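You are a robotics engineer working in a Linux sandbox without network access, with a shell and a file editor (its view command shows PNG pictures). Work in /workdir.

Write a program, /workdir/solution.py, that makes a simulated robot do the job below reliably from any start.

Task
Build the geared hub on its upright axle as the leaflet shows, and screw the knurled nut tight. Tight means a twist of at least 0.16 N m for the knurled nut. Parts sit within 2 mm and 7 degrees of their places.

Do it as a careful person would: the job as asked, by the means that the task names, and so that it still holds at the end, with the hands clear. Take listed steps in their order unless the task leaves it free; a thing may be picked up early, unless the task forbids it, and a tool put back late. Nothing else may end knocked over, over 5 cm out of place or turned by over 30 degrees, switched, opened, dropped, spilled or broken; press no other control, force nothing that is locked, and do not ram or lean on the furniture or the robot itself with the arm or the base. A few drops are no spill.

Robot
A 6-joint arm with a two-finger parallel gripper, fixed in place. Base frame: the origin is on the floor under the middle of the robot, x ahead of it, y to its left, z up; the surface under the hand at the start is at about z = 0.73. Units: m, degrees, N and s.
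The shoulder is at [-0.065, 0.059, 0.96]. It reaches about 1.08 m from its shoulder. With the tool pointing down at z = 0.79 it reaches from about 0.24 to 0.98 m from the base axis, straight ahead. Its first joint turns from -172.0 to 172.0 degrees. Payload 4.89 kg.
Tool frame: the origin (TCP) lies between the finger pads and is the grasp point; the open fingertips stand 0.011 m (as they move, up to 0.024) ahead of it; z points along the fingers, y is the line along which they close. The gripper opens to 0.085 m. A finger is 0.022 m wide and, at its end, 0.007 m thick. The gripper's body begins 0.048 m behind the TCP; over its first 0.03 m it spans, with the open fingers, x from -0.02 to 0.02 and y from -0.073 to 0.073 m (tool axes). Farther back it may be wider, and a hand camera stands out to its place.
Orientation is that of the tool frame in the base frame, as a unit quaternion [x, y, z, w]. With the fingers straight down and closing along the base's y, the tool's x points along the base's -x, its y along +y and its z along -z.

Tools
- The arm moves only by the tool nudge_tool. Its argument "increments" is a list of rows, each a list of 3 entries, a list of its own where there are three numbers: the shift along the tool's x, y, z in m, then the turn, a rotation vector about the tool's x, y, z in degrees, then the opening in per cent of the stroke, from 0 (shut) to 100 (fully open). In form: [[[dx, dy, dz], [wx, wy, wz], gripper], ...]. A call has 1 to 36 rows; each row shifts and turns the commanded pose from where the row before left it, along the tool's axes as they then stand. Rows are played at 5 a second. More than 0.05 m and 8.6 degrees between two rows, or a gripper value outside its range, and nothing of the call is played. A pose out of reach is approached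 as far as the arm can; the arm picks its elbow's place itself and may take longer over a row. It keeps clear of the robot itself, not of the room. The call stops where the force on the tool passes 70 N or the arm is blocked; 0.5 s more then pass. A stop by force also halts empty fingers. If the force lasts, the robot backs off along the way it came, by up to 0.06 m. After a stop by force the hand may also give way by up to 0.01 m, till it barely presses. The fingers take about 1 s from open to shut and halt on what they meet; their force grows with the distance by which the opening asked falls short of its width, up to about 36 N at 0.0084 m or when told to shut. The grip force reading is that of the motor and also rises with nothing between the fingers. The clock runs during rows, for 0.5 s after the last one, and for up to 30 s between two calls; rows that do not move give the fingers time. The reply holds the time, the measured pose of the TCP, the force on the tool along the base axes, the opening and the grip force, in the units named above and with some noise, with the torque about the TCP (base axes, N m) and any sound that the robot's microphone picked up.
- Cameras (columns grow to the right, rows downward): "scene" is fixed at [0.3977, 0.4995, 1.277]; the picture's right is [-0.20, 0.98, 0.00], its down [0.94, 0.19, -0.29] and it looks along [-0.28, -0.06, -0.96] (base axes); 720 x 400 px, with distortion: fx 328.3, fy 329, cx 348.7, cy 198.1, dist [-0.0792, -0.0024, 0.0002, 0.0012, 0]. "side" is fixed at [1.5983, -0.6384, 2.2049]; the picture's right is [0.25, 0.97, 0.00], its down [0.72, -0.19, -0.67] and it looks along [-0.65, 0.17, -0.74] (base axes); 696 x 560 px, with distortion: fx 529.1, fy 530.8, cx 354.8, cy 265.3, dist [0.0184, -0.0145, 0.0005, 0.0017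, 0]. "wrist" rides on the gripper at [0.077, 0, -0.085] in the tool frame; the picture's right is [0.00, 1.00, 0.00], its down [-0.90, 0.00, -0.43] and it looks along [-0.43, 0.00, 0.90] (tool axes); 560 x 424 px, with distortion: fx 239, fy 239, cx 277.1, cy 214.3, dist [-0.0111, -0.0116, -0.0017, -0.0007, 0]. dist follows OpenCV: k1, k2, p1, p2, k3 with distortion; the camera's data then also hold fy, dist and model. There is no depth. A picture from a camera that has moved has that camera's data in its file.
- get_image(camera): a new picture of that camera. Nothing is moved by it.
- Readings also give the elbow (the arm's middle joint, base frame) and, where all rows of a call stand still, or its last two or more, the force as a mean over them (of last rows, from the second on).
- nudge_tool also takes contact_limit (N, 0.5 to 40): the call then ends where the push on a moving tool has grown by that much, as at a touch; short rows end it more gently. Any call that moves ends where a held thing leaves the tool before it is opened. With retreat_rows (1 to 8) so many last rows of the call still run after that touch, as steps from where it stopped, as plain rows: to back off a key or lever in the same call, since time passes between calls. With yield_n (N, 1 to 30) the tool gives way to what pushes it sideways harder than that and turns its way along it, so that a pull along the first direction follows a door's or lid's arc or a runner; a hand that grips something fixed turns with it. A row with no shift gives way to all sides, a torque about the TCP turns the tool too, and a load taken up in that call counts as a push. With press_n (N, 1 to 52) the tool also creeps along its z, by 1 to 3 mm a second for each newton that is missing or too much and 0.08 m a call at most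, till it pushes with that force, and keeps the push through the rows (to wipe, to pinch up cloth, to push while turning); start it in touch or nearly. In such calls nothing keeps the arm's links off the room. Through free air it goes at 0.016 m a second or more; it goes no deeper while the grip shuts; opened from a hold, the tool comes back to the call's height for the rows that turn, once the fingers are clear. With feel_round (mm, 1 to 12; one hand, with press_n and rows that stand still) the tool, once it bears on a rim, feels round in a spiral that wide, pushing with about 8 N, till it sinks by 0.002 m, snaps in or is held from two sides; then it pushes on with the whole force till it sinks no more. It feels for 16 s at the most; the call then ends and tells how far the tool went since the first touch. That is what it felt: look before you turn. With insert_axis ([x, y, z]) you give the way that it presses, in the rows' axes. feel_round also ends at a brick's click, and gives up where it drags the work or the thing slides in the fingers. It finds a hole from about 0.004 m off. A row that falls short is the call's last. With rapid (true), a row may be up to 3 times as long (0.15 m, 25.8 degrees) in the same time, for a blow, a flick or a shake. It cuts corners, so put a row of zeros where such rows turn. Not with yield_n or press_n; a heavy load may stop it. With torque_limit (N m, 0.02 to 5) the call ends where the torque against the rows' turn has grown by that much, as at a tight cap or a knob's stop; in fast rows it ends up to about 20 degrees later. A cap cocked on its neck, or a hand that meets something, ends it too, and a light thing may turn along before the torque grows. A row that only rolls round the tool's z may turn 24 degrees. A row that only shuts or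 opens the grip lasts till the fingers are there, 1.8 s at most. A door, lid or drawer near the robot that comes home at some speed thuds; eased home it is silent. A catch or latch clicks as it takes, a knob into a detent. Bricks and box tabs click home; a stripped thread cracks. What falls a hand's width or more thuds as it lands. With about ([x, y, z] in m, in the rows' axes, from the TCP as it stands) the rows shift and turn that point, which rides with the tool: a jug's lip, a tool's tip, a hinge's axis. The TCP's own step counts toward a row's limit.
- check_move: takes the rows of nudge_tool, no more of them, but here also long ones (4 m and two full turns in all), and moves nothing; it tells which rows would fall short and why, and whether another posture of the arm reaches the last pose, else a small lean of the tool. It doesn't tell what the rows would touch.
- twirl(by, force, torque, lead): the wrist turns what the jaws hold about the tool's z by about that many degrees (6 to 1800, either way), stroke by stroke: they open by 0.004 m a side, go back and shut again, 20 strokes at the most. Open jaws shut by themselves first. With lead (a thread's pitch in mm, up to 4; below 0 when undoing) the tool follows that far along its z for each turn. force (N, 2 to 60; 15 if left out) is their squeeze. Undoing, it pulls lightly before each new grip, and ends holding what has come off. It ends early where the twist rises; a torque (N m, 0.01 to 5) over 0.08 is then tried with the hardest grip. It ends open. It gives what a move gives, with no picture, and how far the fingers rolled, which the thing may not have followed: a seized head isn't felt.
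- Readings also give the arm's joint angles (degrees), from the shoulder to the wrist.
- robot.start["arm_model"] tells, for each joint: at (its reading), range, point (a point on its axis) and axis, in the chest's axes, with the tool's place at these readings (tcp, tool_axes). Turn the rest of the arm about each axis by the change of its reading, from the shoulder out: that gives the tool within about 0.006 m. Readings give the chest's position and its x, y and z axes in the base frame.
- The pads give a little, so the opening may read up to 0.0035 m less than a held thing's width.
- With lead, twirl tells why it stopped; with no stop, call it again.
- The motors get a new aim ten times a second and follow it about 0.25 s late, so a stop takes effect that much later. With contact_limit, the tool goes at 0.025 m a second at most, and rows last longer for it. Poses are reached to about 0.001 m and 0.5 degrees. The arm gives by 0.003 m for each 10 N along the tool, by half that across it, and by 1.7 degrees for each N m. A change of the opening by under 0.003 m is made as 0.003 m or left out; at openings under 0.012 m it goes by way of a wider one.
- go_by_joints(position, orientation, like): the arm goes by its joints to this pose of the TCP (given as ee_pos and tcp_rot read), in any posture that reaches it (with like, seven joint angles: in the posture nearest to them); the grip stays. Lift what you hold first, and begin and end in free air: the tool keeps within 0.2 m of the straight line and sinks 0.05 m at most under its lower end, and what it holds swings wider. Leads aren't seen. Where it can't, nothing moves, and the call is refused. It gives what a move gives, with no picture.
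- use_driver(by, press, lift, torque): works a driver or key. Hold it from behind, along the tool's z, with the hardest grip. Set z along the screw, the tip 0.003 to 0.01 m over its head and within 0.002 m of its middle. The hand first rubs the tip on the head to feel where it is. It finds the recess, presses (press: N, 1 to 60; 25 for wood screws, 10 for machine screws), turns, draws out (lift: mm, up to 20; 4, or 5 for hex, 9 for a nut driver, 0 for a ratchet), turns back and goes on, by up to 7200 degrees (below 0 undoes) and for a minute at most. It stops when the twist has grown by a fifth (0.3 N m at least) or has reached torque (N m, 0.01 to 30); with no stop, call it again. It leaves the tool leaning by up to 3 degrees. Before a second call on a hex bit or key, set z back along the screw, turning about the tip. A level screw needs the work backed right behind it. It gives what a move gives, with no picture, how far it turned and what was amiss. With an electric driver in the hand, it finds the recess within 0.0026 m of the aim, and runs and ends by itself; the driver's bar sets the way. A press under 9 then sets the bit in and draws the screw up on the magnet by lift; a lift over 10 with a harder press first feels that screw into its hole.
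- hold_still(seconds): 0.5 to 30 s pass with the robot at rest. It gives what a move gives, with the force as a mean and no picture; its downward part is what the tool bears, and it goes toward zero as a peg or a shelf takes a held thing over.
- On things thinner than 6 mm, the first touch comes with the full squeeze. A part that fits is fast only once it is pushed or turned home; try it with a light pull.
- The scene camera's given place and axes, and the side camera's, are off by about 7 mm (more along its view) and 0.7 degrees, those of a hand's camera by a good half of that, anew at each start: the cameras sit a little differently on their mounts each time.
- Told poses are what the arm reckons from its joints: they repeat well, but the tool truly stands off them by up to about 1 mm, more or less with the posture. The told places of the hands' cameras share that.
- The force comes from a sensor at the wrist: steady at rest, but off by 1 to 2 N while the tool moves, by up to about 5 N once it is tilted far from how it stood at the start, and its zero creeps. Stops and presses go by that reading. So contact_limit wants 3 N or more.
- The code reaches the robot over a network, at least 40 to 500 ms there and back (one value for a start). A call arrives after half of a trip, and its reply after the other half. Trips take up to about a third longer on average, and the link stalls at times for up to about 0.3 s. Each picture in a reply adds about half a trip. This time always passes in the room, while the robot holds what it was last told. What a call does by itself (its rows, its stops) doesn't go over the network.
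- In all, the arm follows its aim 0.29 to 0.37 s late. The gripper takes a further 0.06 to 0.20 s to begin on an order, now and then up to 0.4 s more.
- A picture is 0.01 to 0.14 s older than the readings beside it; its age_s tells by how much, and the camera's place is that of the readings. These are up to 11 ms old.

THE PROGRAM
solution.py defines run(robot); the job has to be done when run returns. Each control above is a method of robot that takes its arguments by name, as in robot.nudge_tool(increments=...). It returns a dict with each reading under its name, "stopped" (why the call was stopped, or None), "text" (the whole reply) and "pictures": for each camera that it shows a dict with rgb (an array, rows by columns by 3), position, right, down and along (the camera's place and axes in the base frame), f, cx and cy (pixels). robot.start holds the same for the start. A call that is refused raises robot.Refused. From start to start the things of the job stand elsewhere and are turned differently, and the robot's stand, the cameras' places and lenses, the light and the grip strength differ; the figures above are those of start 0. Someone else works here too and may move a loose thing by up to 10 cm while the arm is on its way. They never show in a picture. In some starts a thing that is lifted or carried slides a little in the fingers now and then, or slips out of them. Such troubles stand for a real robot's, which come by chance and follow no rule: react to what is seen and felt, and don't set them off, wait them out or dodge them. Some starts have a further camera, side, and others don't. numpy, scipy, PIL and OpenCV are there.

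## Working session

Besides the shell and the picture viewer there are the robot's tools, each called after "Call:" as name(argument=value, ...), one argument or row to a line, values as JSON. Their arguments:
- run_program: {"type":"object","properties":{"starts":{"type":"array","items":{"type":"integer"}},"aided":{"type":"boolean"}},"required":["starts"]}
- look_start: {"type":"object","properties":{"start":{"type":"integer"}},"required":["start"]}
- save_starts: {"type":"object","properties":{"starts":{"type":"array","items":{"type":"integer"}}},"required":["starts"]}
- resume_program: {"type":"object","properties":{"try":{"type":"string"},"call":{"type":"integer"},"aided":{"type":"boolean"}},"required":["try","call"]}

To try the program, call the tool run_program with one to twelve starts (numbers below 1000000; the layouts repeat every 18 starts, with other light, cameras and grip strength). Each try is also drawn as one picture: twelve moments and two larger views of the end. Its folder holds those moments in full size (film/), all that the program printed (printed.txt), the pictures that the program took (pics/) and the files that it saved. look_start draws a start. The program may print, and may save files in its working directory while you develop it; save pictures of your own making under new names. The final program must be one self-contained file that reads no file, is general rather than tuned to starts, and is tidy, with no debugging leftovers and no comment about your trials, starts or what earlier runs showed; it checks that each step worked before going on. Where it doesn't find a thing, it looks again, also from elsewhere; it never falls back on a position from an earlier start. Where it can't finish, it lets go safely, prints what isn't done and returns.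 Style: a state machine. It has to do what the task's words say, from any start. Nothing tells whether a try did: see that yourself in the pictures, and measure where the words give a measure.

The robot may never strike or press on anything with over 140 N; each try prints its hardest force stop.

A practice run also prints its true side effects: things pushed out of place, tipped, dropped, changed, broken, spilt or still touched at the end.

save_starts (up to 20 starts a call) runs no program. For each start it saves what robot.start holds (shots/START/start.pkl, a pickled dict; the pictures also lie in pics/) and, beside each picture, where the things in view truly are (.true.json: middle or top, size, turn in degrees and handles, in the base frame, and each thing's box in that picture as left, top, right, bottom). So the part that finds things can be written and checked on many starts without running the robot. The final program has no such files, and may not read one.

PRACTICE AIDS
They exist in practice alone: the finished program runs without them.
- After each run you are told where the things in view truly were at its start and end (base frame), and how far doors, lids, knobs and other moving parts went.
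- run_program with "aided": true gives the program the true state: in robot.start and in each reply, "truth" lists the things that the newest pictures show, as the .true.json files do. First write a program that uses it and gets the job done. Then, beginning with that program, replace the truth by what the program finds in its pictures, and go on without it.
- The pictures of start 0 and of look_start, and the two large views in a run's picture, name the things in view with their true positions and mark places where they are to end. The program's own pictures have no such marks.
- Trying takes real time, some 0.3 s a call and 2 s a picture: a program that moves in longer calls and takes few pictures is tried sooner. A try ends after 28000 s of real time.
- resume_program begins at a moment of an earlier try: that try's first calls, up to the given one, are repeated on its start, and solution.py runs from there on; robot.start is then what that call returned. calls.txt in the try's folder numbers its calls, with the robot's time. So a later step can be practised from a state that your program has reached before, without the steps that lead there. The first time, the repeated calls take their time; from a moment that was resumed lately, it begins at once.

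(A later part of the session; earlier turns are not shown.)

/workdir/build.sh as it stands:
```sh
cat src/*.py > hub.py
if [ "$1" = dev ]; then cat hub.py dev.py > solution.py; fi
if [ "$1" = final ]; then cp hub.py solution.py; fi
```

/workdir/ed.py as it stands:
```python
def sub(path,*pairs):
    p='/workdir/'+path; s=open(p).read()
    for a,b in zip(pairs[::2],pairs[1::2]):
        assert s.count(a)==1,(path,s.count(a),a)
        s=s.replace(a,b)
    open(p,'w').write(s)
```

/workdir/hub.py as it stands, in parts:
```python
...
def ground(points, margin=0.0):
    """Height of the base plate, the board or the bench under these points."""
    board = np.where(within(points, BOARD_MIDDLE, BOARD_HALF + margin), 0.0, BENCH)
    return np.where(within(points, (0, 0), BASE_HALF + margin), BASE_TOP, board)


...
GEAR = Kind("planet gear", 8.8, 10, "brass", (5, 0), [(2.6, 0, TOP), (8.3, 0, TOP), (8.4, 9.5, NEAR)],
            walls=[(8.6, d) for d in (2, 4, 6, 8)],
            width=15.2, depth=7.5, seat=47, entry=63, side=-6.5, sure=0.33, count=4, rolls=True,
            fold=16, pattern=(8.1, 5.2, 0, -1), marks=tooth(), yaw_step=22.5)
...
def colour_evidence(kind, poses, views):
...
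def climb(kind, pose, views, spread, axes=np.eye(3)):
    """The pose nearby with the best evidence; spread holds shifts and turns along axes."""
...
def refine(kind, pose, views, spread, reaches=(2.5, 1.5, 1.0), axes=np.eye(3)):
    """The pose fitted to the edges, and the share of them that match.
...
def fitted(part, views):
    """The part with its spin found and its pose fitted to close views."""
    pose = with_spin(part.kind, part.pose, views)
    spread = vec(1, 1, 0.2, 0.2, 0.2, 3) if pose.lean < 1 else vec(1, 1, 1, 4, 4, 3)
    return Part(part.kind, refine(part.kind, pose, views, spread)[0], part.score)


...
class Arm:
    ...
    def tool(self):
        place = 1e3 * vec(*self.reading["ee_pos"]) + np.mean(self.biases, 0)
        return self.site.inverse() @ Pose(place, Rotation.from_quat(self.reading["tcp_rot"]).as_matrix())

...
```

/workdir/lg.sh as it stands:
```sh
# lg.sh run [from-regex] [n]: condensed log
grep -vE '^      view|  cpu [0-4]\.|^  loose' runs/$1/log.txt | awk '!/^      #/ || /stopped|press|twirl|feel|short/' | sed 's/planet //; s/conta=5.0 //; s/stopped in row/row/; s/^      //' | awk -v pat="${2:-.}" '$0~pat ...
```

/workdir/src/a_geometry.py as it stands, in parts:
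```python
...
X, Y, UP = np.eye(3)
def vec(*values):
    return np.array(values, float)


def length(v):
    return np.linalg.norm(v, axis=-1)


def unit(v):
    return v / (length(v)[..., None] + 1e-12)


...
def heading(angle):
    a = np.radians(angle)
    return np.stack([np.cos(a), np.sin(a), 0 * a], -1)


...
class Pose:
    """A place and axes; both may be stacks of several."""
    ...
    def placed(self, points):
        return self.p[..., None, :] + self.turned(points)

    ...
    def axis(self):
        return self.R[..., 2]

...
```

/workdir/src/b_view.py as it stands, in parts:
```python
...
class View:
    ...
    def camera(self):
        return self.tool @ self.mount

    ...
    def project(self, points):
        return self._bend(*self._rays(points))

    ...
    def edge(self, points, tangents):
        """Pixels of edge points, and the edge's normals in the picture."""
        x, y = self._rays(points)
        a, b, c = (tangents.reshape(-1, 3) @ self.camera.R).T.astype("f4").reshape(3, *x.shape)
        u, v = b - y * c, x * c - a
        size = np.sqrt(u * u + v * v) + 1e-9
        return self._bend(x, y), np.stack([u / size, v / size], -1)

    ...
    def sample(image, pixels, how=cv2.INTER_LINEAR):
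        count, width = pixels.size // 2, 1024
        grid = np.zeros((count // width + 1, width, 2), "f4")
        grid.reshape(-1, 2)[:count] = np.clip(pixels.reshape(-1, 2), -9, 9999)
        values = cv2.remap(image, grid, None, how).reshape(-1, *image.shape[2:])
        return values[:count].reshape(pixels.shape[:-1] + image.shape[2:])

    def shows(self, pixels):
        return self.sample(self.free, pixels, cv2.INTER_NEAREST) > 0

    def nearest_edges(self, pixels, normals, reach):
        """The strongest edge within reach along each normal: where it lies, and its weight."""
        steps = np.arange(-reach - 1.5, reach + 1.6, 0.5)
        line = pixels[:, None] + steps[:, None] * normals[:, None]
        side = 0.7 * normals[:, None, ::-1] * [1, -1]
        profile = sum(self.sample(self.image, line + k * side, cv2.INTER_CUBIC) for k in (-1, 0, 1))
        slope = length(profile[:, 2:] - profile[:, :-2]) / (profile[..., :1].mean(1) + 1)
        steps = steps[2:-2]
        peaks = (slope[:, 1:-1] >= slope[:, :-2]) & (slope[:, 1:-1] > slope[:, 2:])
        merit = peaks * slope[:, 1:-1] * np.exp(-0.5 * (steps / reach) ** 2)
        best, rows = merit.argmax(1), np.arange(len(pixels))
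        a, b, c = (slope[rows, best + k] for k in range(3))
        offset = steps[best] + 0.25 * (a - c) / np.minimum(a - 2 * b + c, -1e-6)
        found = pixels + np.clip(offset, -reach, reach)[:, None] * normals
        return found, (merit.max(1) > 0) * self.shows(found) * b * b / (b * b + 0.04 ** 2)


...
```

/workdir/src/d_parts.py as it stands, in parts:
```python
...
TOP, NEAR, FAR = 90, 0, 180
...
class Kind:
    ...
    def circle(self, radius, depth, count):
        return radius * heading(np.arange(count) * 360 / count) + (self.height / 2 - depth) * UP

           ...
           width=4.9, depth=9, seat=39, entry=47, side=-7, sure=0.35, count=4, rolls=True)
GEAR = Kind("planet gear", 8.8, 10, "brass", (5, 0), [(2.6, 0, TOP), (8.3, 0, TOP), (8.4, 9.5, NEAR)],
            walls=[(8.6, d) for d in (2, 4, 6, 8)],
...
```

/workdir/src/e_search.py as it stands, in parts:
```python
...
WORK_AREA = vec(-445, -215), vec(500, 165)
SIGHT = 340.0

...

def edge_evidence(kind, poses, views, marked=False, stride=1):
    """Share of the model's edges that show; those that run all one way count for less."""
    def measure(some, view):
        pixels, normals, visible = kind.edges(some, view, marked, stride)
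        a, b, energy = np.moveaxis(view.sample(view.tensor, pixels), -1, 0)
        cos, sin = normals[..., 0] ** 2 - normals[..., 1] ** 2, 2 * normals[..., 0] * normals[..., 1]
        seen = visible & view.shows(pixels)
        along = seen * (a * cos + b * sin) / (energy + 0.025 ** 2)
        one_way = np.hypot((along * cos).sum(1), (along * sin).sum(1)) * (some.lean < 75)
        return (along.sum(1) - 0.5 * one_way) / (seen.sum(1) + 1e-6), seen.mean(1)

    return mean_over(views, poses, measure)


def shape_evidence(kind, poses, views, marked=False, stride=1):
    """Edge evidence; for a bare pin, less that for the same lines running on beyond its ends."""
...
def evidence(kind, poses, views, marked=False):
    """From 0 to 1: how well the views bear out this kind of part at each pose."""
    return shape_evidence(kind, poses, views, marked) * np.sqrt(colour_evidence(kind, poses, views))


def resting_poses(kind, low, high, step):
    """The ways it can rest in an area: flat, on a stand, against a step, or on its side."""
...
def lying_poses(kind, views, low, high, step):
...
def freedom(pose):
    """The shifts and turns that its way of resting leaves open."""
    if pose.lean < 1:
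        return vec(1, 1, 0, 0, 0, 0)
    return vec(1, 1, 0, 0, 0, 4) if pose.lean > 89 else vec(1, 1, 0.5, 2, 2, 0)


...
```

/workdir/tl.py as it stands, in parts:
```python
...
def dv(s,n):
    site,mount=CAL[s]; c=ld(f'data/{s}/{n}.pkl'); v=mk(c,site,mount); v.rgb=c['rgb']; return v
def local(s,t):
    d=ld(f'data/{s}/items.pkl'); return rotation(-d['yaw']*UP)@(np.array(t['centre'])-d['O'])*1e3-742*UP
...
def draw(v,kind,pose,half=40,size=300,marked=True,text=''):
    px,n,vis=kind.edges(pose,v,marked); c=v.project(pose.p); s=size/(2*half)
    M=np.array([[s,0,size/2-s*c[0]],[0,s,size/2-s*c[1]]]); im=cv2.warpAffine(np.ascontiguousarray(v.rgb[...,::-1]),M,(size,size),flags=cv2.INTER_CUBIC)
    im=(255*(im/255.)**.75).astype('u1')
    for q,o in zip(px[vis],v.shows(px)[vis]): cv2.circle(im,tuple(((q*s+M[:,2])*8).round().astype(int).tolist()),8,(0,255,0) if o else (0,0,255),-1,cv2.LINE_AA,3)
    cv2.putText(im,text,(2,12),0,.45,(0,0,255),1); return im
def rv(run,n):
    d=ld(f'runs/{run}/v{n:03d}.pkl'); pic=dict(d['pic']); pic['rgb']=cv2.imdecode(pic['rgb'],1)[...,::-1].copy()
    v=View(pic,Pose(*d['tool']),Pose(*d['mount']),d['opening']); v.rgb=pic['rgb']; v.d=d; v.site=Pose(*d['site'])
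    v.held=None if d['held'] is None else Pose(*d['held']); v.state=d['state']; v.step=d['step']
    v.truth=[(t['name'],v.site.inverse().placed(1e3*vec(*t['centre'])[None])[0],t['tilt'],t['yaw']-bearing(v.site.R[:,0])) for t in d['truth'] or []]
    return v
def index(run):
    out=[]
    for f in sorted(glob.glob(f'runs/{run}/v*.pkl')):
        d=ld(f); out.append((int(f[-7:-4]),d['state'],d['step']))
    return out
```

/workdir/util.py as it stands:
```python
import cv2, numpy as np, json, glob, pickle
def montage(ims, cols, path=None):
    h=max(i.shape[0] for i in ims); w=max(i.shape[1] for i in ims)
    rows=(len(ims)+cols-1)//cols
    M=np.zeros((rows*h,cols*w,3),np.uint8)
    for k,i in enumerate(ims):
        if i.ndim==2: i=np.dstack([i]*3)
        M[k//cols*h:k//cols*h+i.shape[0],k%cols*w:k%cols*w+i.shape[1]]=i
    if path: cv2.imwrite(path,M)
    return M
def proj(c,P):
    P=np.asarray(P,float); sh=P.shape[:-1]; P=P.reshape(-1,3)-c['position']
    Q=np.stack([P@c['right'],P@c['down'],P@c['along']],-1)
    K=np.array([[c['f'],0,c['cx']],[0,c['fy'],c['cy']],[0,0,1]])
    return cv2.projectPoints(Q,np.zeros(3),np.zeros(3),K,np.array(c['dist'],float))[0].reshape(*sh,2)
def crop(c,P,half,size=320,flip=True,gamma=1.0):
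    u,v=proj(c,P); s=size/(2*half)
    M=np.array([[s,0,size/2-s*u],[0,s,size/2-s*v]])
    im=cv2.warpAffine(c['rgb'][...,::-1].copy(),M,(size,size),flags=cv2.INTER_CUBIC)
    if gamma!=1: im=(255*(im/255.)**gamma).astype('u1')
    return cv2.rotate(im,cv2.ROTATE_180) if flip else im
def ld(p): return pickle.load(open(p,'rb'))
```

```bash
cd /workdir && R=$(ls -d runs/* | tail -1); head -48 $R/log.txt | cut -c1-150; sh lg.sh $(basename $R) "VERIFY step 14" 70
```

```text
INSERT step 14 blue bearing call 555
      #556 t888 r1 conta=5.0 [-0.03, 0.01, 152.52] [89.8, 0.2] w25.8 F [-0.8, -0.5, -0.9] Mz -0.01 
      #557 t890 r2 conta=5.0 [-0.13, 0.01, 149.42] [89.8, 0.2] w25.8 F [-1.3, -0.2, -0.3] Mz 0.01 
      #558 t891 r2 conta=5.0 [-0.03, 0.31, 146.42] [89.8, 0.2] w25.8 F [-0.8, -0.3, 0.0] Mz 0.01 
      #559 t892 r2 conta=5.0 [0.17, 0.21, 142.82] [89.8, 0.2] w25.8 F [-0.9, -0.4, -0.2] Mz 0.01 
      #560 t894 r2 conta=5.0 [0.17, 0.31, 139.02] [89.8, 0.2] w25.8 F [-0.7, -0.3, 0.1] Mz 0.01 stopped in row 2: TOUCH
      #561 t895 r3 [0.07, 0.21, 139.02] [89.8, 0.3] w25.8 F [1.3, -0.0, 3.8] Mz 0.01 
      #562 t897 r3 [0.07, 0.61, 138.02] [89.8, 0.3] w25.8 F [-0.7, -1.4, 8.6] Mz 0.01 
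      #563 t898 r3 [0.07, 0.51, 137.42] [89.8, 0.4] w25.8 F [0.5, -1.1, 10.6] Mz 0.0 
      #564 t900 r3 [0.07, 0.41, 137.32] [89.8, 0.6] w25.8 F [-0.4, 0.0, 16.2] Mz 0.02 
      #565 t901 r1 [0.07, 0.51, 137.32] [89.8, 0.3] w25.8 F [2.0, 1.1, 0.3] Mz 0.03 
      #566 t902 r2 [-0.93, 0.31, 137.02] [89.8, 0.3] w38.4 F [-0.6, -0.6, 0.1] Mz 0.01 
  cpu 0.1
PRESS step 14 blue bearing call 566
      #567 t904 r2 [0.17, -0.39, 158.72] [89.8, -0.4] w38.4 F [-0.9, -0.8, -0.7] Mz -0.01 
      #568 t906 r2 [0.17, -0.39, 158.72] [89.8, -0.4] w12.5 F [-0.7, -0.9, -0.8] Mz -0.01 
      #569 t906 r1 conta=5.0 [0.37, -0.39, 155.62] [89.8, 0.1] w12.5 F [-0.7, -0.6, 0.3] Mz 0.0 
      #570 t908 r2 conta=5.0 [0.17, 0.11, 153.22] [89.8, 0.1] w12.5 F [-1.0, -0.5, -0.3] Mz 0.02 
      #571 t909 r2 conta=5.0 [0.07, -0.19, 150.12] [89.8, 0.1] w12.5 F [-1.3, -0.5, 0.0] Mz 0.03 
      #572 t910 r2 conta=5.0 [0.27, 0.21, 146.92] [89.8, 0.1] w12.5 F [-1.2, -0.5, 0.2] Mz 0.02 
      #573 t912 r8 conta=5.0 [0.37, 0.21, 143.42] [89.8, 0.1] w12.5 F [-1.1, -0.1, 0.9] Mz 0.02 stopped in row 3: TOUCH
      #574 t913 r3 [0.37, 0.21, 143.42] [89.8, 0.1] w12.5 F [-1.5, -1.1, 4.4] Mz 0.03 
      #575 t915 r3 [0.37, 0.21, 143.42] [89.8, 0.2] w12.5 F [-2.2, -2.5, 10.8] Mz 0.02 
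      #576 t916 r3 [0.37, 0.21, 143.42] [89.8, 0.2] w12.5 F [-2.7, -3.6, 14.7] Mz 0.02 
      #577 t918 r3 [0.27, 0.31, 141.92] [89.8, 0.2] w12.5 F [-3.0, -4.6, 18.3] Mz 0.02 
      #578 t919 r3 [0.37, 0.41, 141.22] [89.8, 0.2] w12.9 F [-3.2, -5.5, 21.3] Mz 0.02 
      #579 t921 r3 [0.67, 0.31, 139.02] [89.8, 0.2] w12.9 F [-3.5, -6.0, 22.7] Mz 0.01 
      #580 t922 r3 [0.57, 0.11, 136.52] [89.8, 0.2] w12.9 F [-3.3, -6.4, 22.7] Mz 0.02 
      #581 t924 r3 [0.47, 0.41, 133.82] [89.8, 0.2] w12.9 F [-3.5, -6.0, 22.7] Mz 0.01 
      #582 t925 r3 [0.37, 0.41, 131.32] [89.8, 0.2] w12.9 F [-3.4, -5.9, 22.4] Mz 0.01 
      #583 t927 r3 [0.47, 0.41, 131.12] [89.8, 0.2] w12.9 F [-3.9, -6.8, 26.8] Mz 0.01 
      #584 t928 r3 [0.57, 0.41, 131.02] [89.8, 0.2] w13.3 F [-3.9, -7.5, 31.6] Mz 0.02 
      #585 t930 r3 [0.57, 0.51, 131.02] [89.8, 0.2] w13.3 F [-4.5, -8.8, 37.6] Mz 0.01 
      #586 t931 r3 [0.57, 0.31, 120.82] [89.8, 0.2] w12.9 F [-4.0, -6.4, 20.6] Mz 0.02 
      #587 t933 r3 [0.67, 0.31, 118.42] [89.9, 0.2] w12.9 F [-3.8, -6.2, 21.8] Mz 0.01 
      #588 t934 r3 [0.47, 0.41, 116.02] [89.9, 0.2] w12.9 F [-3.5, -5.7, 22.2] Mz 0.03 
      #589 t936 r3 [0.67, 0.41, 113.62] [89.8, 0.2] w12.9 F [-3.9, -5.6, 22.4] Mz 0.02 
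      #590 t937 r3 [0.67, 0.51, 111.52] [89.8, 0.2] w12.9 F [-3.5, -6.0, 23.7] Mz 0.02 
      #591 t939 r3 [0.77, 0.51, 111.52] [89.8, 0.2] w12.9 F [-4.0, -7.2, 27.8] Mz 0.03 
      #592 t940 r3 [0.87, 0.61, 111.52] [89.8, 0.3] w13.3 F [-4.7, -8.5, 34.3] Mz 0.02 
      #593 t942 r3 [0.87, 0.61, 111.42] [89.8, 0.3] w13.3 F [-5.0, -9.3, 38.6] Mz 0.02 
      #594 t944 r3 [0.67, 0.61, 111.32] [89.9, 0.5] w13.7 F [-4.4, -10.9, 43.2] Mz 0.0 
      #595 t946 r3 [0.87, 0.71, 111.42] [90.0, 0.6] w11.0 F [-5.3, -12.4, 48.2] Mz 0.01 
      #596 t948 r2 [0.47, 0.81, 111.62] [90.0, 0.2] w13.7 F [-1.0, -1.2, -0.4] Mz 0.0 
      #597 t949 r1 [0.67, 0.71, 122.52] [90.0, 0.2] w13.7 F [-1.3, -0.4, -0.4] Mz 0.0 
  cpu 0.3
VERIFY step 14 blue bearing call 597
      #598 t950 r1 [0.37, 0.51, 145.12] [90.0, 0.2] w13.7 F [-1.0, -1.0, -0.5] Mz -0.01 
VERIFY step 14 blue bearing call 597
  over blue bearing [0.34, 0.73, 84.19] lean 3.4 spin -0.0 score 0.79 off [0.34, 0.73, 1.19] TRUE [2.0, 1.2, 84.3] tilt 0 yaw -87
LOCATE step 15 dust cover call 605
  located dust cover [200.05, 30.37, 10.77] lean 0.1 spin 0.3 score 0.83 TRUE [201.0, 30.1, 11.3] tilt 0 yaw -0
GRASP step 15 dust cover call 611
  climb [1.0, -0.2, 0.0] turn [0.0, 0.0, 0.0] score 0.80 at [200.05, 30.37, 10.77] TRUE [201.0, 30.1, 11.3] tilt 0 yaw -0
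  held [0.08, 0.0, 20.44] level tilt 0.2
CARRY step 15 dust cover call 621
  climb [-3.78, 0.22, 4.92] turn [-0.0, -2.1, 0.0] score 0.62 at [-0.02, 0.42, 127.09] TRUE [1.0, 1.2, 127.3] tilt 0 yaw -1
  refine [0.39, 0.27, 0.0] turn [-0.0, 1.45, -0.01] match 0.55
INSERT step 15 dust cover call 624
#629 t996 r7 [0.17, 0.31, 110.91] [89.6, 0.5] w36.1 F [-1.3, -0.3, 0.4] Mz 0.02 row 7: TOUCH
VERIFY step 15 dust cover call 630
  over dust cover [0.15, 0.78, 89.6] lean 2.6 spin 0.1 score 0.85 off [0.15, 0.78, -0.4] TRUE [1.0, 0.2, 91.3] tilt 0 yaw -1
LOCATE step 16 axle sleeve call 638
  located axle sleeve [355.21, 52.05, 4.6] lean 0.0 spin -0.0 score 0.91 TRUE [356.0, 52.0, 4.3] tilt 0 yaw -69
GRASP step 16 axle sleeve call 644
  climb [-0.17, 0.04, 0.0] turn [0.0, 0.0, 0.0] score 0.84 at [355.21, 52.05, 4.6] TRUE [356.0, 52.0, 4.3] tilt 0 yaw -69
  held [0.3, 0.0, 21.62] level tilt 0.1
CARRY step 16 axle sleeve call 654
  climb [-2.51, 0.01, 3.33] turn [-0.0, -3.93, 0.0] score 0.57 at [-0.07, 1.04, 128.46] TRUE [1.0, 2.2, 128.3] tilt 0 yaw -69
  refine [-0.52, -0.0, 0.0] turn [0.0, -0.89, -0.01] match 0.91
INSERT step 16 axle sleeve call 657
#662 t1046 r6 [-0.02, 0.4, 120.02] [-269.7, 0.2] w16.7 F [-0.2, -0.4, 0.6] Mz 0.01 row 6: TOUCH
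VERIFY step 16 axle sleeve call 663
  over axle sleeve [0.1, 0.68, 98.1] lean 2.5 spin -0.1 score 0.79 off [0.1, 0.68, 0.6] TRUE [1.0, 0.2, 98.3] tilt 0 yaw -69
LOCATE step 17 knurled nut call 671
  located knurled nut [203.86, -164.27, 4.94] lean 0.0 spin 0.2 score 0.83 TRUE [204.9, -165.0, 5.3] tilt 0 yaw -6
GRASP step 17 knurled nut call 677
  climb [-0.12, -0.25, 0.0] turn [0.0, 0.0, 0.0] score 0.77 at [203.86, -164.27, 4.94] TRUE [204.9, -165.0, 5.3] tilt 0 yaw -6
  held [-0.21, 0.0, 20.68] level tilt 0.1
CARRY step 17 knurled nut call 687
  climb [-2.39, 0.2, 2.85] turn [0.0, -2.8, 0.0] score 0.55 at [0.15, 1.0, 129.15] TRUE [1.0, 0.2, 129.3] tilt 0 yaw -6
  refine [-0.02, 0.09, 0.0] turn [-0.0, 1.1, -0.02] match 0.57
INSERT step 17 knurled nut call 690
#695 t1094 r3 [0.18, 1.01, 133.62] [89.8, 0.1] w25.5 F [-1.9, 2.4, 0.7] Mz 0.02 row 3: TOUCH
TIGHTEN step 17 knurled nut call 695
#696 t1161 twirl by=1800 lead=1 torqu=0.24 [0.58, 1.01, 131.92] [-89.6, 0.4] w38.8 F [-1.0, -0.2, 0.1] Mz 0.01 fingers rolled: 1080.0 strokes: 7
#697 t1226 twirl by=1800 lead=1 torqu=0.24 [0.18, 0.81, 128.72] [-89.4, -0.0] w38.4 F [-0.6, -0.4, -0.1] Mz 0.01 fingers rolled: 900.0 strokes: 6
#698 t1254 twirl by=1800 lead=1 torqu=0.24 [0.18, 0.81, 128.52] [-9.8, 0.1] w38.4 F [-1.1, -0.4, -0.1] Mz 0.0 fingers rolled: 146.0 strokes: 3 stopped: the twist at the wrist rose to the tor
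VERIFY step 17 knurled nut call 698
  over knurled nut [0.29, 0.78, 107.49] lean 3.0 spin 0.0 score 0.76 off [0.29, 0.78, 0.49] TRUE [2.0, 1.2, 107.3] tilt 0 yaw 9
FINISH step 18  call 706
```

```bash
cd /workdir; export OMP_NUM_THREADS=1 OPENBLAS_NUM_THREADS=1; grep -h " over " runs/021_start7/log.txt | cut -c1-150 | awk 'NR<3||NR>10'; cat > t_gear.py <<'E'
from tl import *
ims=[]
for run in ['021_start7','021_start0','021_start8','021_start2','021_start16']:
    idx=[i for i in index(run) if i[1]=='LOCATE' and 6<=i[2]<=9]
    for n,_,st in idx[:8:2][:4]:
        v=rv(run,n); aim=v.tool.p+55*v.tool.axis
        T=[t for t in v.truth if t[0]=='planet gear']
        if not T: continue
        t=min(T,key=lambda t:length(t[1]-aim))
        if t[2]>5: 
            ims.append(draw(v,GEAR,Pose(t[1]),18,260,text='%s %d tilt%d'%(run[4:],n,t[2]))); continue
        vs=[v,rv(run,n+1)]
        p=climb(GEAR,Pose(t[1]*[1,1,0]+(ground(t[1])+5)*UP),vs,vec(1,1,0,0,0,0)); q=fitted(p,vs)
        ims.append(draw(v,GEAR,q.pose,18,260,text='%s %d s%.2f c%.2f'%(run[4:],n,p.score,colour_evidence(GEAR,Pose(p.pose.p[None],p.pose.R[None]),vs)[0])))
montage(ims,5,'t.png')
E
python t_gear.py
```

```text
  over red bearing [0.17, 0.17, 29.47] lean 3.7 spin -0.0 score 0.77 off [0.17, 0.17, -0.03] TRUE [1.0, 0.2, 29.3] tilt 0 yaw -0
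  over planet cage [0.14, 0.13, 39.93] lean 0.5 spin -0.1 score 0.87 off [0.14, 0.13, -0.07] TRUE [1.0, 0.2, 40.3] tilt 0 yaw 180
  over cage plate [0.21, -0.11, 60.52] lean 1.3 spin 3.6 score 0.71 off [0.21, -0.11, 0.02] TRUE [1.0, 0.2, 60.3] tilt 0 yaw -0
  over gear ring [0.15, -0.2, 49.16] lean 0.5 spin -3.2 score 0.50 off [0.15, -0.2, 0.16] TRUE [2.0, -0.8, 49.3] tilt 0 yaw -150
  over cross clutch [0.39, -0.07, 67.25] lean 0.5 spin 0.1 score 0.67 off [0.39, -0.07, -0.25] TRUE [2.0, 0.2, 67.3] tilt 0 yaw -0
  over hub shell [0.68, 0.48, 57.1] lean 0.5 spin -12.1 score 0.76 off [0.68, 0.48, -0.1] TRUE [2.0, 0.2, 57.3] tilt 0 yaw 128
```

View /workdir/t.png

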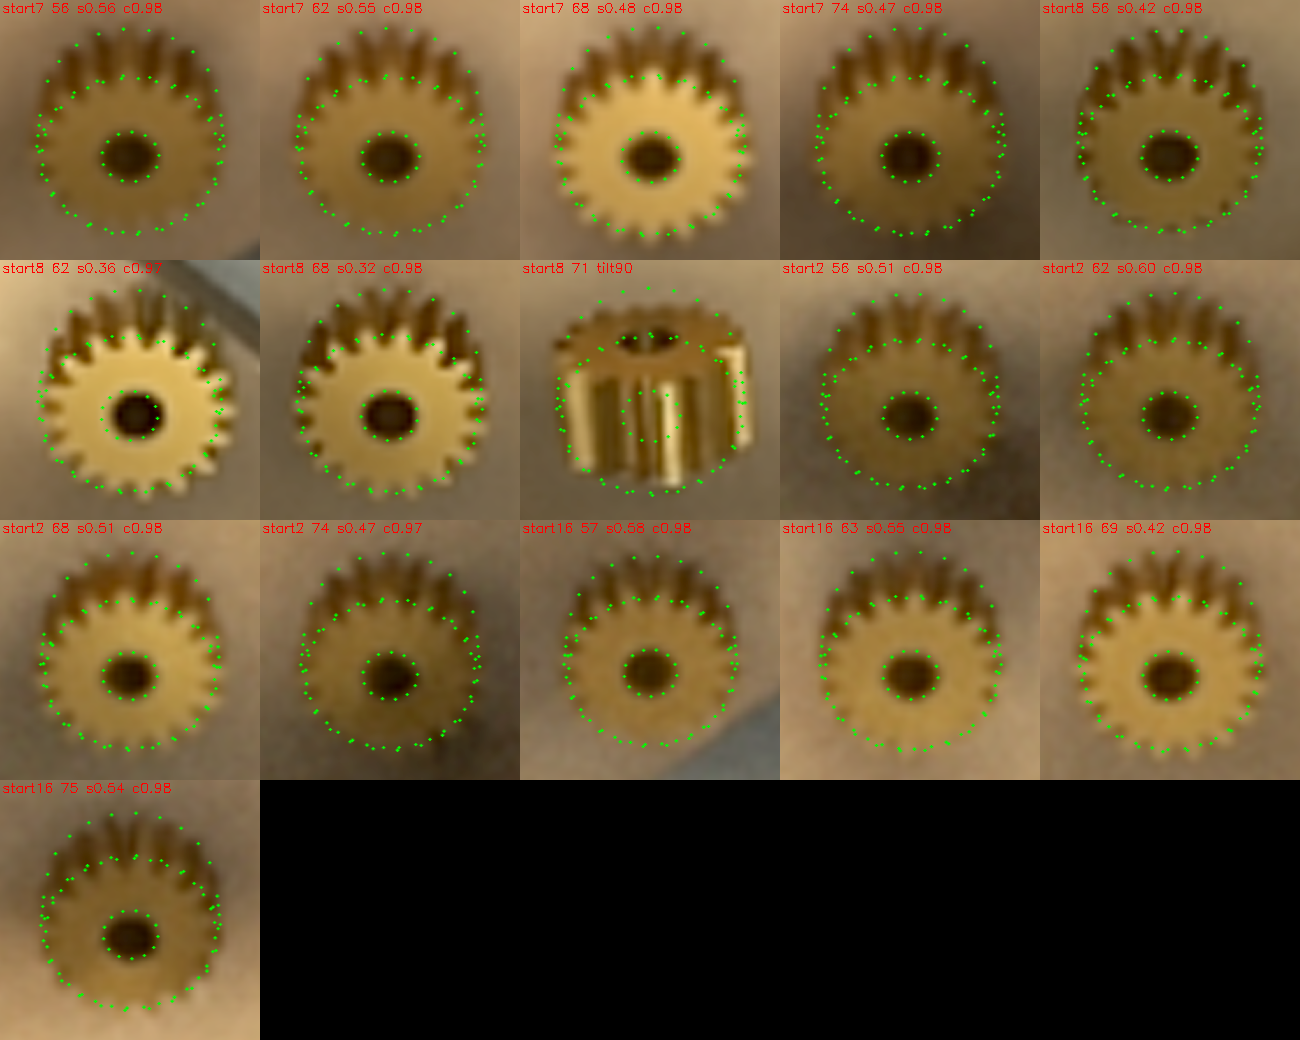

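```bash
cd /workdir && cat t_ref.py; ls data/0 data/8 | tr '\n' ' '
```

```text
from tl import *
from multiprocessing import Pool
cv2.setNumThreads(1)
def examine(kind,views,near):
    c=candidates(kind,views,(near-12,near+12),1.0,2)
    if not c: return None
    p=c[0]; pose=with_spin(kind,p.pose,views)
    sp=np.array([1,1,.3,.5,.5,3.]) if pose.lean<1 else np.array([1,1,1,4,4,3.])
    q,m=refine(kind,pose,views,sp)
    return p,q,m
def job(s):
    d=ld(f'data/{s}/items.pkl'); out=[]
    for k,t in enumerate(d['items']):
        kind=KIND[t['name']]; p=local(s,t)
        if kind is PIN: kind=PIN_IN_HOLDER
        V=[dv(s,f'{n}{k:02d}') for n in('hi','ex','lo') if os.path.exists(f'data/{s}/{n}{k:02d}.pkl')]
        t0=time.time(); r=examine(kind,V,p+[3,-2,0]); dt=time.time()-t0
        if r is None: out.append((s,k,t['name'],None)); continue
        a,q,m=r
        q1,m1=refine(kind,q,V[:1],[1,1,0,0,0,3]); q2,m2=refine(kind,q,V[-1:],[1,1,0,0,0,3])
        S=Pose(q.p[None],q.R[None])
        out.append((s,k,t['name'],dict(score=a.score,marked=evidence(kind,S,V,True)[0],m=m,err=q.p-p,lean=q.lean,tilt=t['tilt'],d=length(q1.p-q2.p),spin=wrap(bearing(q.R[:,0])-(t.get('yaw',0)-d['yaw']),360/max(kind.fold,1)),dt=dt,pose=(q.p,q.R))))
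    return out
if __name__=='__main__':
    R=sum(Pool(2).map(job,range(18)),[]); pickle.dump(R,open('ref.pkl','wb'))
    for nm in KIND:
        A=[r for r in R if r[2]==nm]
        for r in A:
            if r[3] is None: print('MISSED',r)
            elif r[3]['tilt']%180 or length(r[3]['err'])>1.8 or r[3]['lean']>2: print('   ',r[:3],{k:np.round(v,2).tolist() for k,v in r[3].items() if k!='pose'})
        F=[r[3] for r in A if r[3] and not r[3]['tilt']%180]
        if F: print(nm,len(F),*[(k,np.percentile([f[k] for f in F],[0,50,100]).round(2).tolist()) for k in('score','marked','m','lean','d','dt')],'errz',np.mean([f['err'][2] for f in F]).round(2),'spin',np.percentile([f['spin'] for f in F],[0,10,50,90,100]).round(1))
data/0: cal0.pkl cal1.pkl cal2.pkl cal3.pkl cal4.pkl calls.txt ex03.pkl ex09.pkl film film.png first0.pkl first1.pkl hi00.pkl hi01.pkl hi02.pkl hi03.pkl hi04.pkl hi05.pkl hi06.pkl hi07.pkl hi08.pkl hi09.pkl hi10.pkl hi11.pkl items.pkl lo00.pkl lo01.pkl lo02.pkl lo03.pkl lo04.pkl lo05.pkl lo06.pkl lo07.pkl lo08.pkl lo09.pkl lo10.pkl lo11.pkl pics printed.txt solution.py sur0.pkl sur1.pkl sur2.pkl sur3.pkl sur4.pkl sur5.pkl sur6.pkl sur7.pkl  data/8: cal0.pkl cal1.pkl cal2.pkl cal3.pkl cal4.pkl calls.txt ex04.pkl film film.png first0.pkl first1.pkl hi00.pkl hi01.pkl hi02.pkl hi03.pkl hi04.pkl hi05.pkl hi06.pkl hi07.pkl hi08.pkl hi09.pkl hi10.pkl hi11.pkl items.pkl lo00.pkl lo01.pkl lo02.pkl lo03.pkl lo04.pkl lo05.pkl lo06.pkl lo07.pkl lo08.pkl lo09.pkl lo10.pkl lo11.pkl pics printed.txt solution.py sur0.pkl sur1.pkl sur2.pkl sur3.pkl sur4.pkl sur5.pkl sur6.pkl sur7.pkl 
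```

```bash
cd /workdir && export OMP_NUM_THREADS=1 OPENBLAS_NUM_THREADS=1 && python - <<'E'
from ed import sub
sub('src/b_view.py', '''    def nearest_edges(self''', '''    def agreement(self, pixels, normals):
        """From -1 to 1: how well the picture's edges at these pixels have these normals."""
        a, b, energy = np.moveaxis(self.sample(self.tensor, pixels), -1, 0)
        u, v = normals[..., 0], normals[..., 1]
        return (a * (u * u - v * v) + b * 2 * u * v) / (energy + 0.025 ** 2)

    def nearest_edges(self''')
sub('src/e_search.py', '''        a, b, energy = np.moveaxis(view.sample(view.tensor, pixels), -1, 0)
        cos, sin = normals[..., 0] ** 2 - normals[..., 1] ** 2, 2 * normals[..., 0] * normals[..., 1]
        seen = visible & view.shows(pixels)
        along = seen * (a * cos + b * sin) / (energy + 0.025 ** 2)
        one_way = np.hypot((along * cos).sum(1), (along * sin).sum(1)) * (some.lean < 75)
        return (along.sum(1) - 0.5 * one_way) / (seen.sum(1) + 1e-6), seen.mean(1)
''', '''        seen = visible & view.shows(pixels)
        along = seen * view.agreement(pixels, normals)
        one_way = abs((along * (normals @ [1, 1j]) ** 2).sum(1)) * (some.lean < 75)
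        share = (along.sum(1) - 0.5 * one_way) / (seen.sum(1) + 1e-6)
        if kind is GEAR:
            close = length(view.camera.p - some.p) < CLOSE
            share[close] = (share[close] + gear_signs(some[close], view)) / 2
        return share, seen.mean(1)
''', '''def edge_evidence(kind''', '''def gear_signs(poses, view):
    """How clearly a standing gear shows its dark bore, or a lying one the stripes of its teeth."""
    bore, face = (view.sample(view.colour, view.project(poses.placed(GEAR.circle(radius, 0, 6))))[..., 0]
                  for radius in (1.4, 4.2))
    dark = np.clip((face.min(1) - bore.max(1)) / 0.6, 0, 1)
    across = unit(np.cross(poses.axis, view.camera.p - poses.p))
    facing = Pose(poses.p, np.stack([np.cross(across, poses.axis), across, poses.axis], -1))
    teeth = facing.placed(vec(*[8 * heading(a) + z * UP for a in range(-45, 46, 10) for z in (-3.5, 0, 3.5)]))
    stripes = view.agreement(*view.edge(teeth, poses.axis[:, None] + 0 * teeth)).mean(1)
    return np.where(poses.lean > 75, stripes, dark)


def edge_evidence(kind''', 'SIGHT = 340.0', 'SIGHT, CLOSE = 340.0, 205.0')
sub('src/d_parts.py', '[(2.6, 0, TOP), (8.3, 0, TOP), (8.4, 9.5, NEAR)]', '[(2.45, 0, TOP), (2.5, 0, TOP), (8.3, 0, TOP), (8.4, 9.5, NEAR)]')
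E
sh build.sh; cat > t_gear2.py <<'E'
from tl import *
from multiprocessing import Pool
cv2.setNumThreads(1)
def one(V,p,tilt,tag):
    out={}
    for poses in resting_poses(GEAR,p-14,p+14,1.0)+[lying_poses(GEAR,V,p-14,p+14,1.0)]:
        if not len(poses.p): continue
        sc=evidence(GEAR,poses,V); q=poses[sc.argmax()]; c=climb(GEAR,q,V,freedom(q))
        out['up' if q.lean<1 else 'lie' if q.lean>89 else 'lean']=c
    k=max(out,key=lambda k:out[k].score-.06*(k!='up')); f=fitted(out[k],V)
    single=[climb(GEAR,f.pose,[v],vec(1,1,0,0,0,0)) for v in V]
    return tag,tilt,k,{k:round(float(c.score),2) for k,c in out.items()},(f.pose.p-p).round(1),round(f.pose.lean),'moved',length(f.pose.p-out[k].pose.p).round(1),'single',[(round(float(s.score),2),length(s.pose.p-f.pose.p).round(1).item()) for s in single]
def job(a):
    res=[]
    if isinstance(a,int):
        d=ld(f'data/{a}/items.pkl')
        for k,t in enumerate(d['items']):
            if t['name']=='planet gear':
                V=[dv(a,f'{n}{k:02d}') for n in('hi','ex','lo') if os.path.exists(f'data/{a}/{n}{k:02d}.pkl')]
                res.append(one(V,local(a,t),t['tilt'],(a,k)))
    else:
        idx=[i for i in index(a) if i[1]=='LOCATE' and 6<=i[2]<=9]
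        for n,_,st in idx[::2]:
            v=rv(a,n); aim=v.tool.p+55*v.tool.axis
            T=[t for t in v.truth if t[0]=='planet gear']; t=min(T,key=lambda t:length(t[1]-aim))
            if length(t[1]-aim)<40: res.append(one([v,rv(a,n+1)],t[1],t[2],(a,n)))
    return res
if __name__=='__main__':
    R=sum(Pool(2).map(job,list(range(18))+['021_start7','021_start8','021_start2','021_start16']),[])
    U=[r for r in R if r[1]%180==0]
    for k in('up','lie','lean'): print(k,np.percentile([r[3][k] for r in U if k in r[3]],[0,10,50,90,100]))
    print('moved',np.percentile([r[7] for r in U],[50,90,100]),'single',np.percentile([s[0] for r in U for s in r[9]],[0,10,50]),np.percentile([s[1] for r in U for s in r[9]],[50,90,100]))
    for r in R:
        if r[1]%180 or r[2]!='up' or r[3]['up']<.55: print(*r)
E
time python t_gear2.py
```

```text
up [0.28 0.66 0.74 0.79 0.83]
lie [0.19 0.24 0.35 0.41 0.58]
lean [0.   0.   0.01 0.73 0.73]
moved [0.4  0.66 0.9 ] single [0.01 0.6  0.74] [0.4 0.7 4.9]
(0, 3) 36 up {'up': 0.77, 'lean': 0.8, 'lie': 0.3} [ 0.1 -1.7 -2.9] 0 moved 0.6 single [(0.73, 0.3), (0.75, 0.6), (0.76, 0.5)]
(8, 4) 90 lie {'up': 0.19, 'lean': 0.11, 'lie': 0.48} [0.3 0.6 0.6] 88 moved 1.0 single [(0.5, 1.0), (0.52, 0.7), (0.55, 0.2)]
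(8, 6) 0 up {'up': 0.51, 'lie': 0.24} [0.5 0.3 0.1] 0 moved 0.7 single [(0.34, 0.8), (0.68, 0.7)]
(9, 7) 90 lie {'up': 0.21, 'lean': 0.17, 'lie': 0.49} [ 0.9 -0.3  0.3] 88 moved 0.8 single [(0.47, 0.9), (0.5, 2.0), (0.52, 0.3)]
(12, 1) 90 lie {'up': 0.2, 'lean': 0.18, 'lie': 0.43} [-0.4  0.2 -0.2] 88 moved 1.1 single [(0.34, 2.2), (0.49, 1.2), (0.52, 0.2)]
(16, 0) 0 up {'up': 0.28, 'lie': 0.19} [ -9.7 -10.1   0. ] 0 moved 0.4 single [(0.01, 4.9), (0.75, 0.7)]
('021_start8', 71) 90 lie {'up': 0.07, 'lie': 0.54} [ 0.2 -0.1  0.2] 89 moved 0.4 single [(0.59, 0.4), (0.49, 2.3)]
('021_start8', 74) 90 lie {'up': 0.13, 'lie': 0.58} [ 0.1 -0.1  0.2] 90 moved 0.6 single [(0.64, 0.6), (0.34, 0.4)]
('021_start8', 101) 90 lie {'up': 0.17, 'lean': 0.09, 'lie': 0.56} [0.4 0.  0.2] 90 moved 0.3 single [(0.48, 0.6), (0.64, 0.3)]
real	0m25.686s
user	0m42.716s
sys	0m1.485s
```

```bash
cd /workdir && export OMP_NUM_THREADS=1 OPENBLAS_NUM_THREADS=1 && cat > t_g3.py <<'E'
from tl import *
d=ld('data/0/items.pkl'); p=local(0,d['items'][3]); V=[dv(0,n+'03') for n in('hi','ex','lo')]
ims=[]
for poses in resting_poses(GEAR,p-14,p+14,1.0):
    sc=evidence(GEAR,poses,V); q=poses[sc.argmax()]; c=climb(GEAR,q,V,freedom(q)); f=fitted(c,V)
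    S=Pose(f.pose.p[None],f.pose.R[None])
    print(c.score,f.pose.p,f.pose.lean,evidence(GEAR,S,V,True),refine(GEAR,f.pose,V,vec(.1,.1,.1,.1,.1,.1),(1.0,))[1], refine(GEAR,f.pose,V,vec(2,2,3,15,15,3),(2.5,2,1.5,1.0))[0].lean)
    ims+=[draw(v,GEAR,f.pose,20,300) for v in V]
montage(ims,3,'t.png')
E
python t_g3.py
```

```text
0.7652920577591817 [ 276.09 -185.67   -6.92] 0.021868970757882297 [0.42] 0.5902850811298077 31.34412029350578
0.795613489777617 [ 276.02 -184.45   -4.27] 25.721920025329176 [0.55] 0.7785885459498355 36.02091123242998
```

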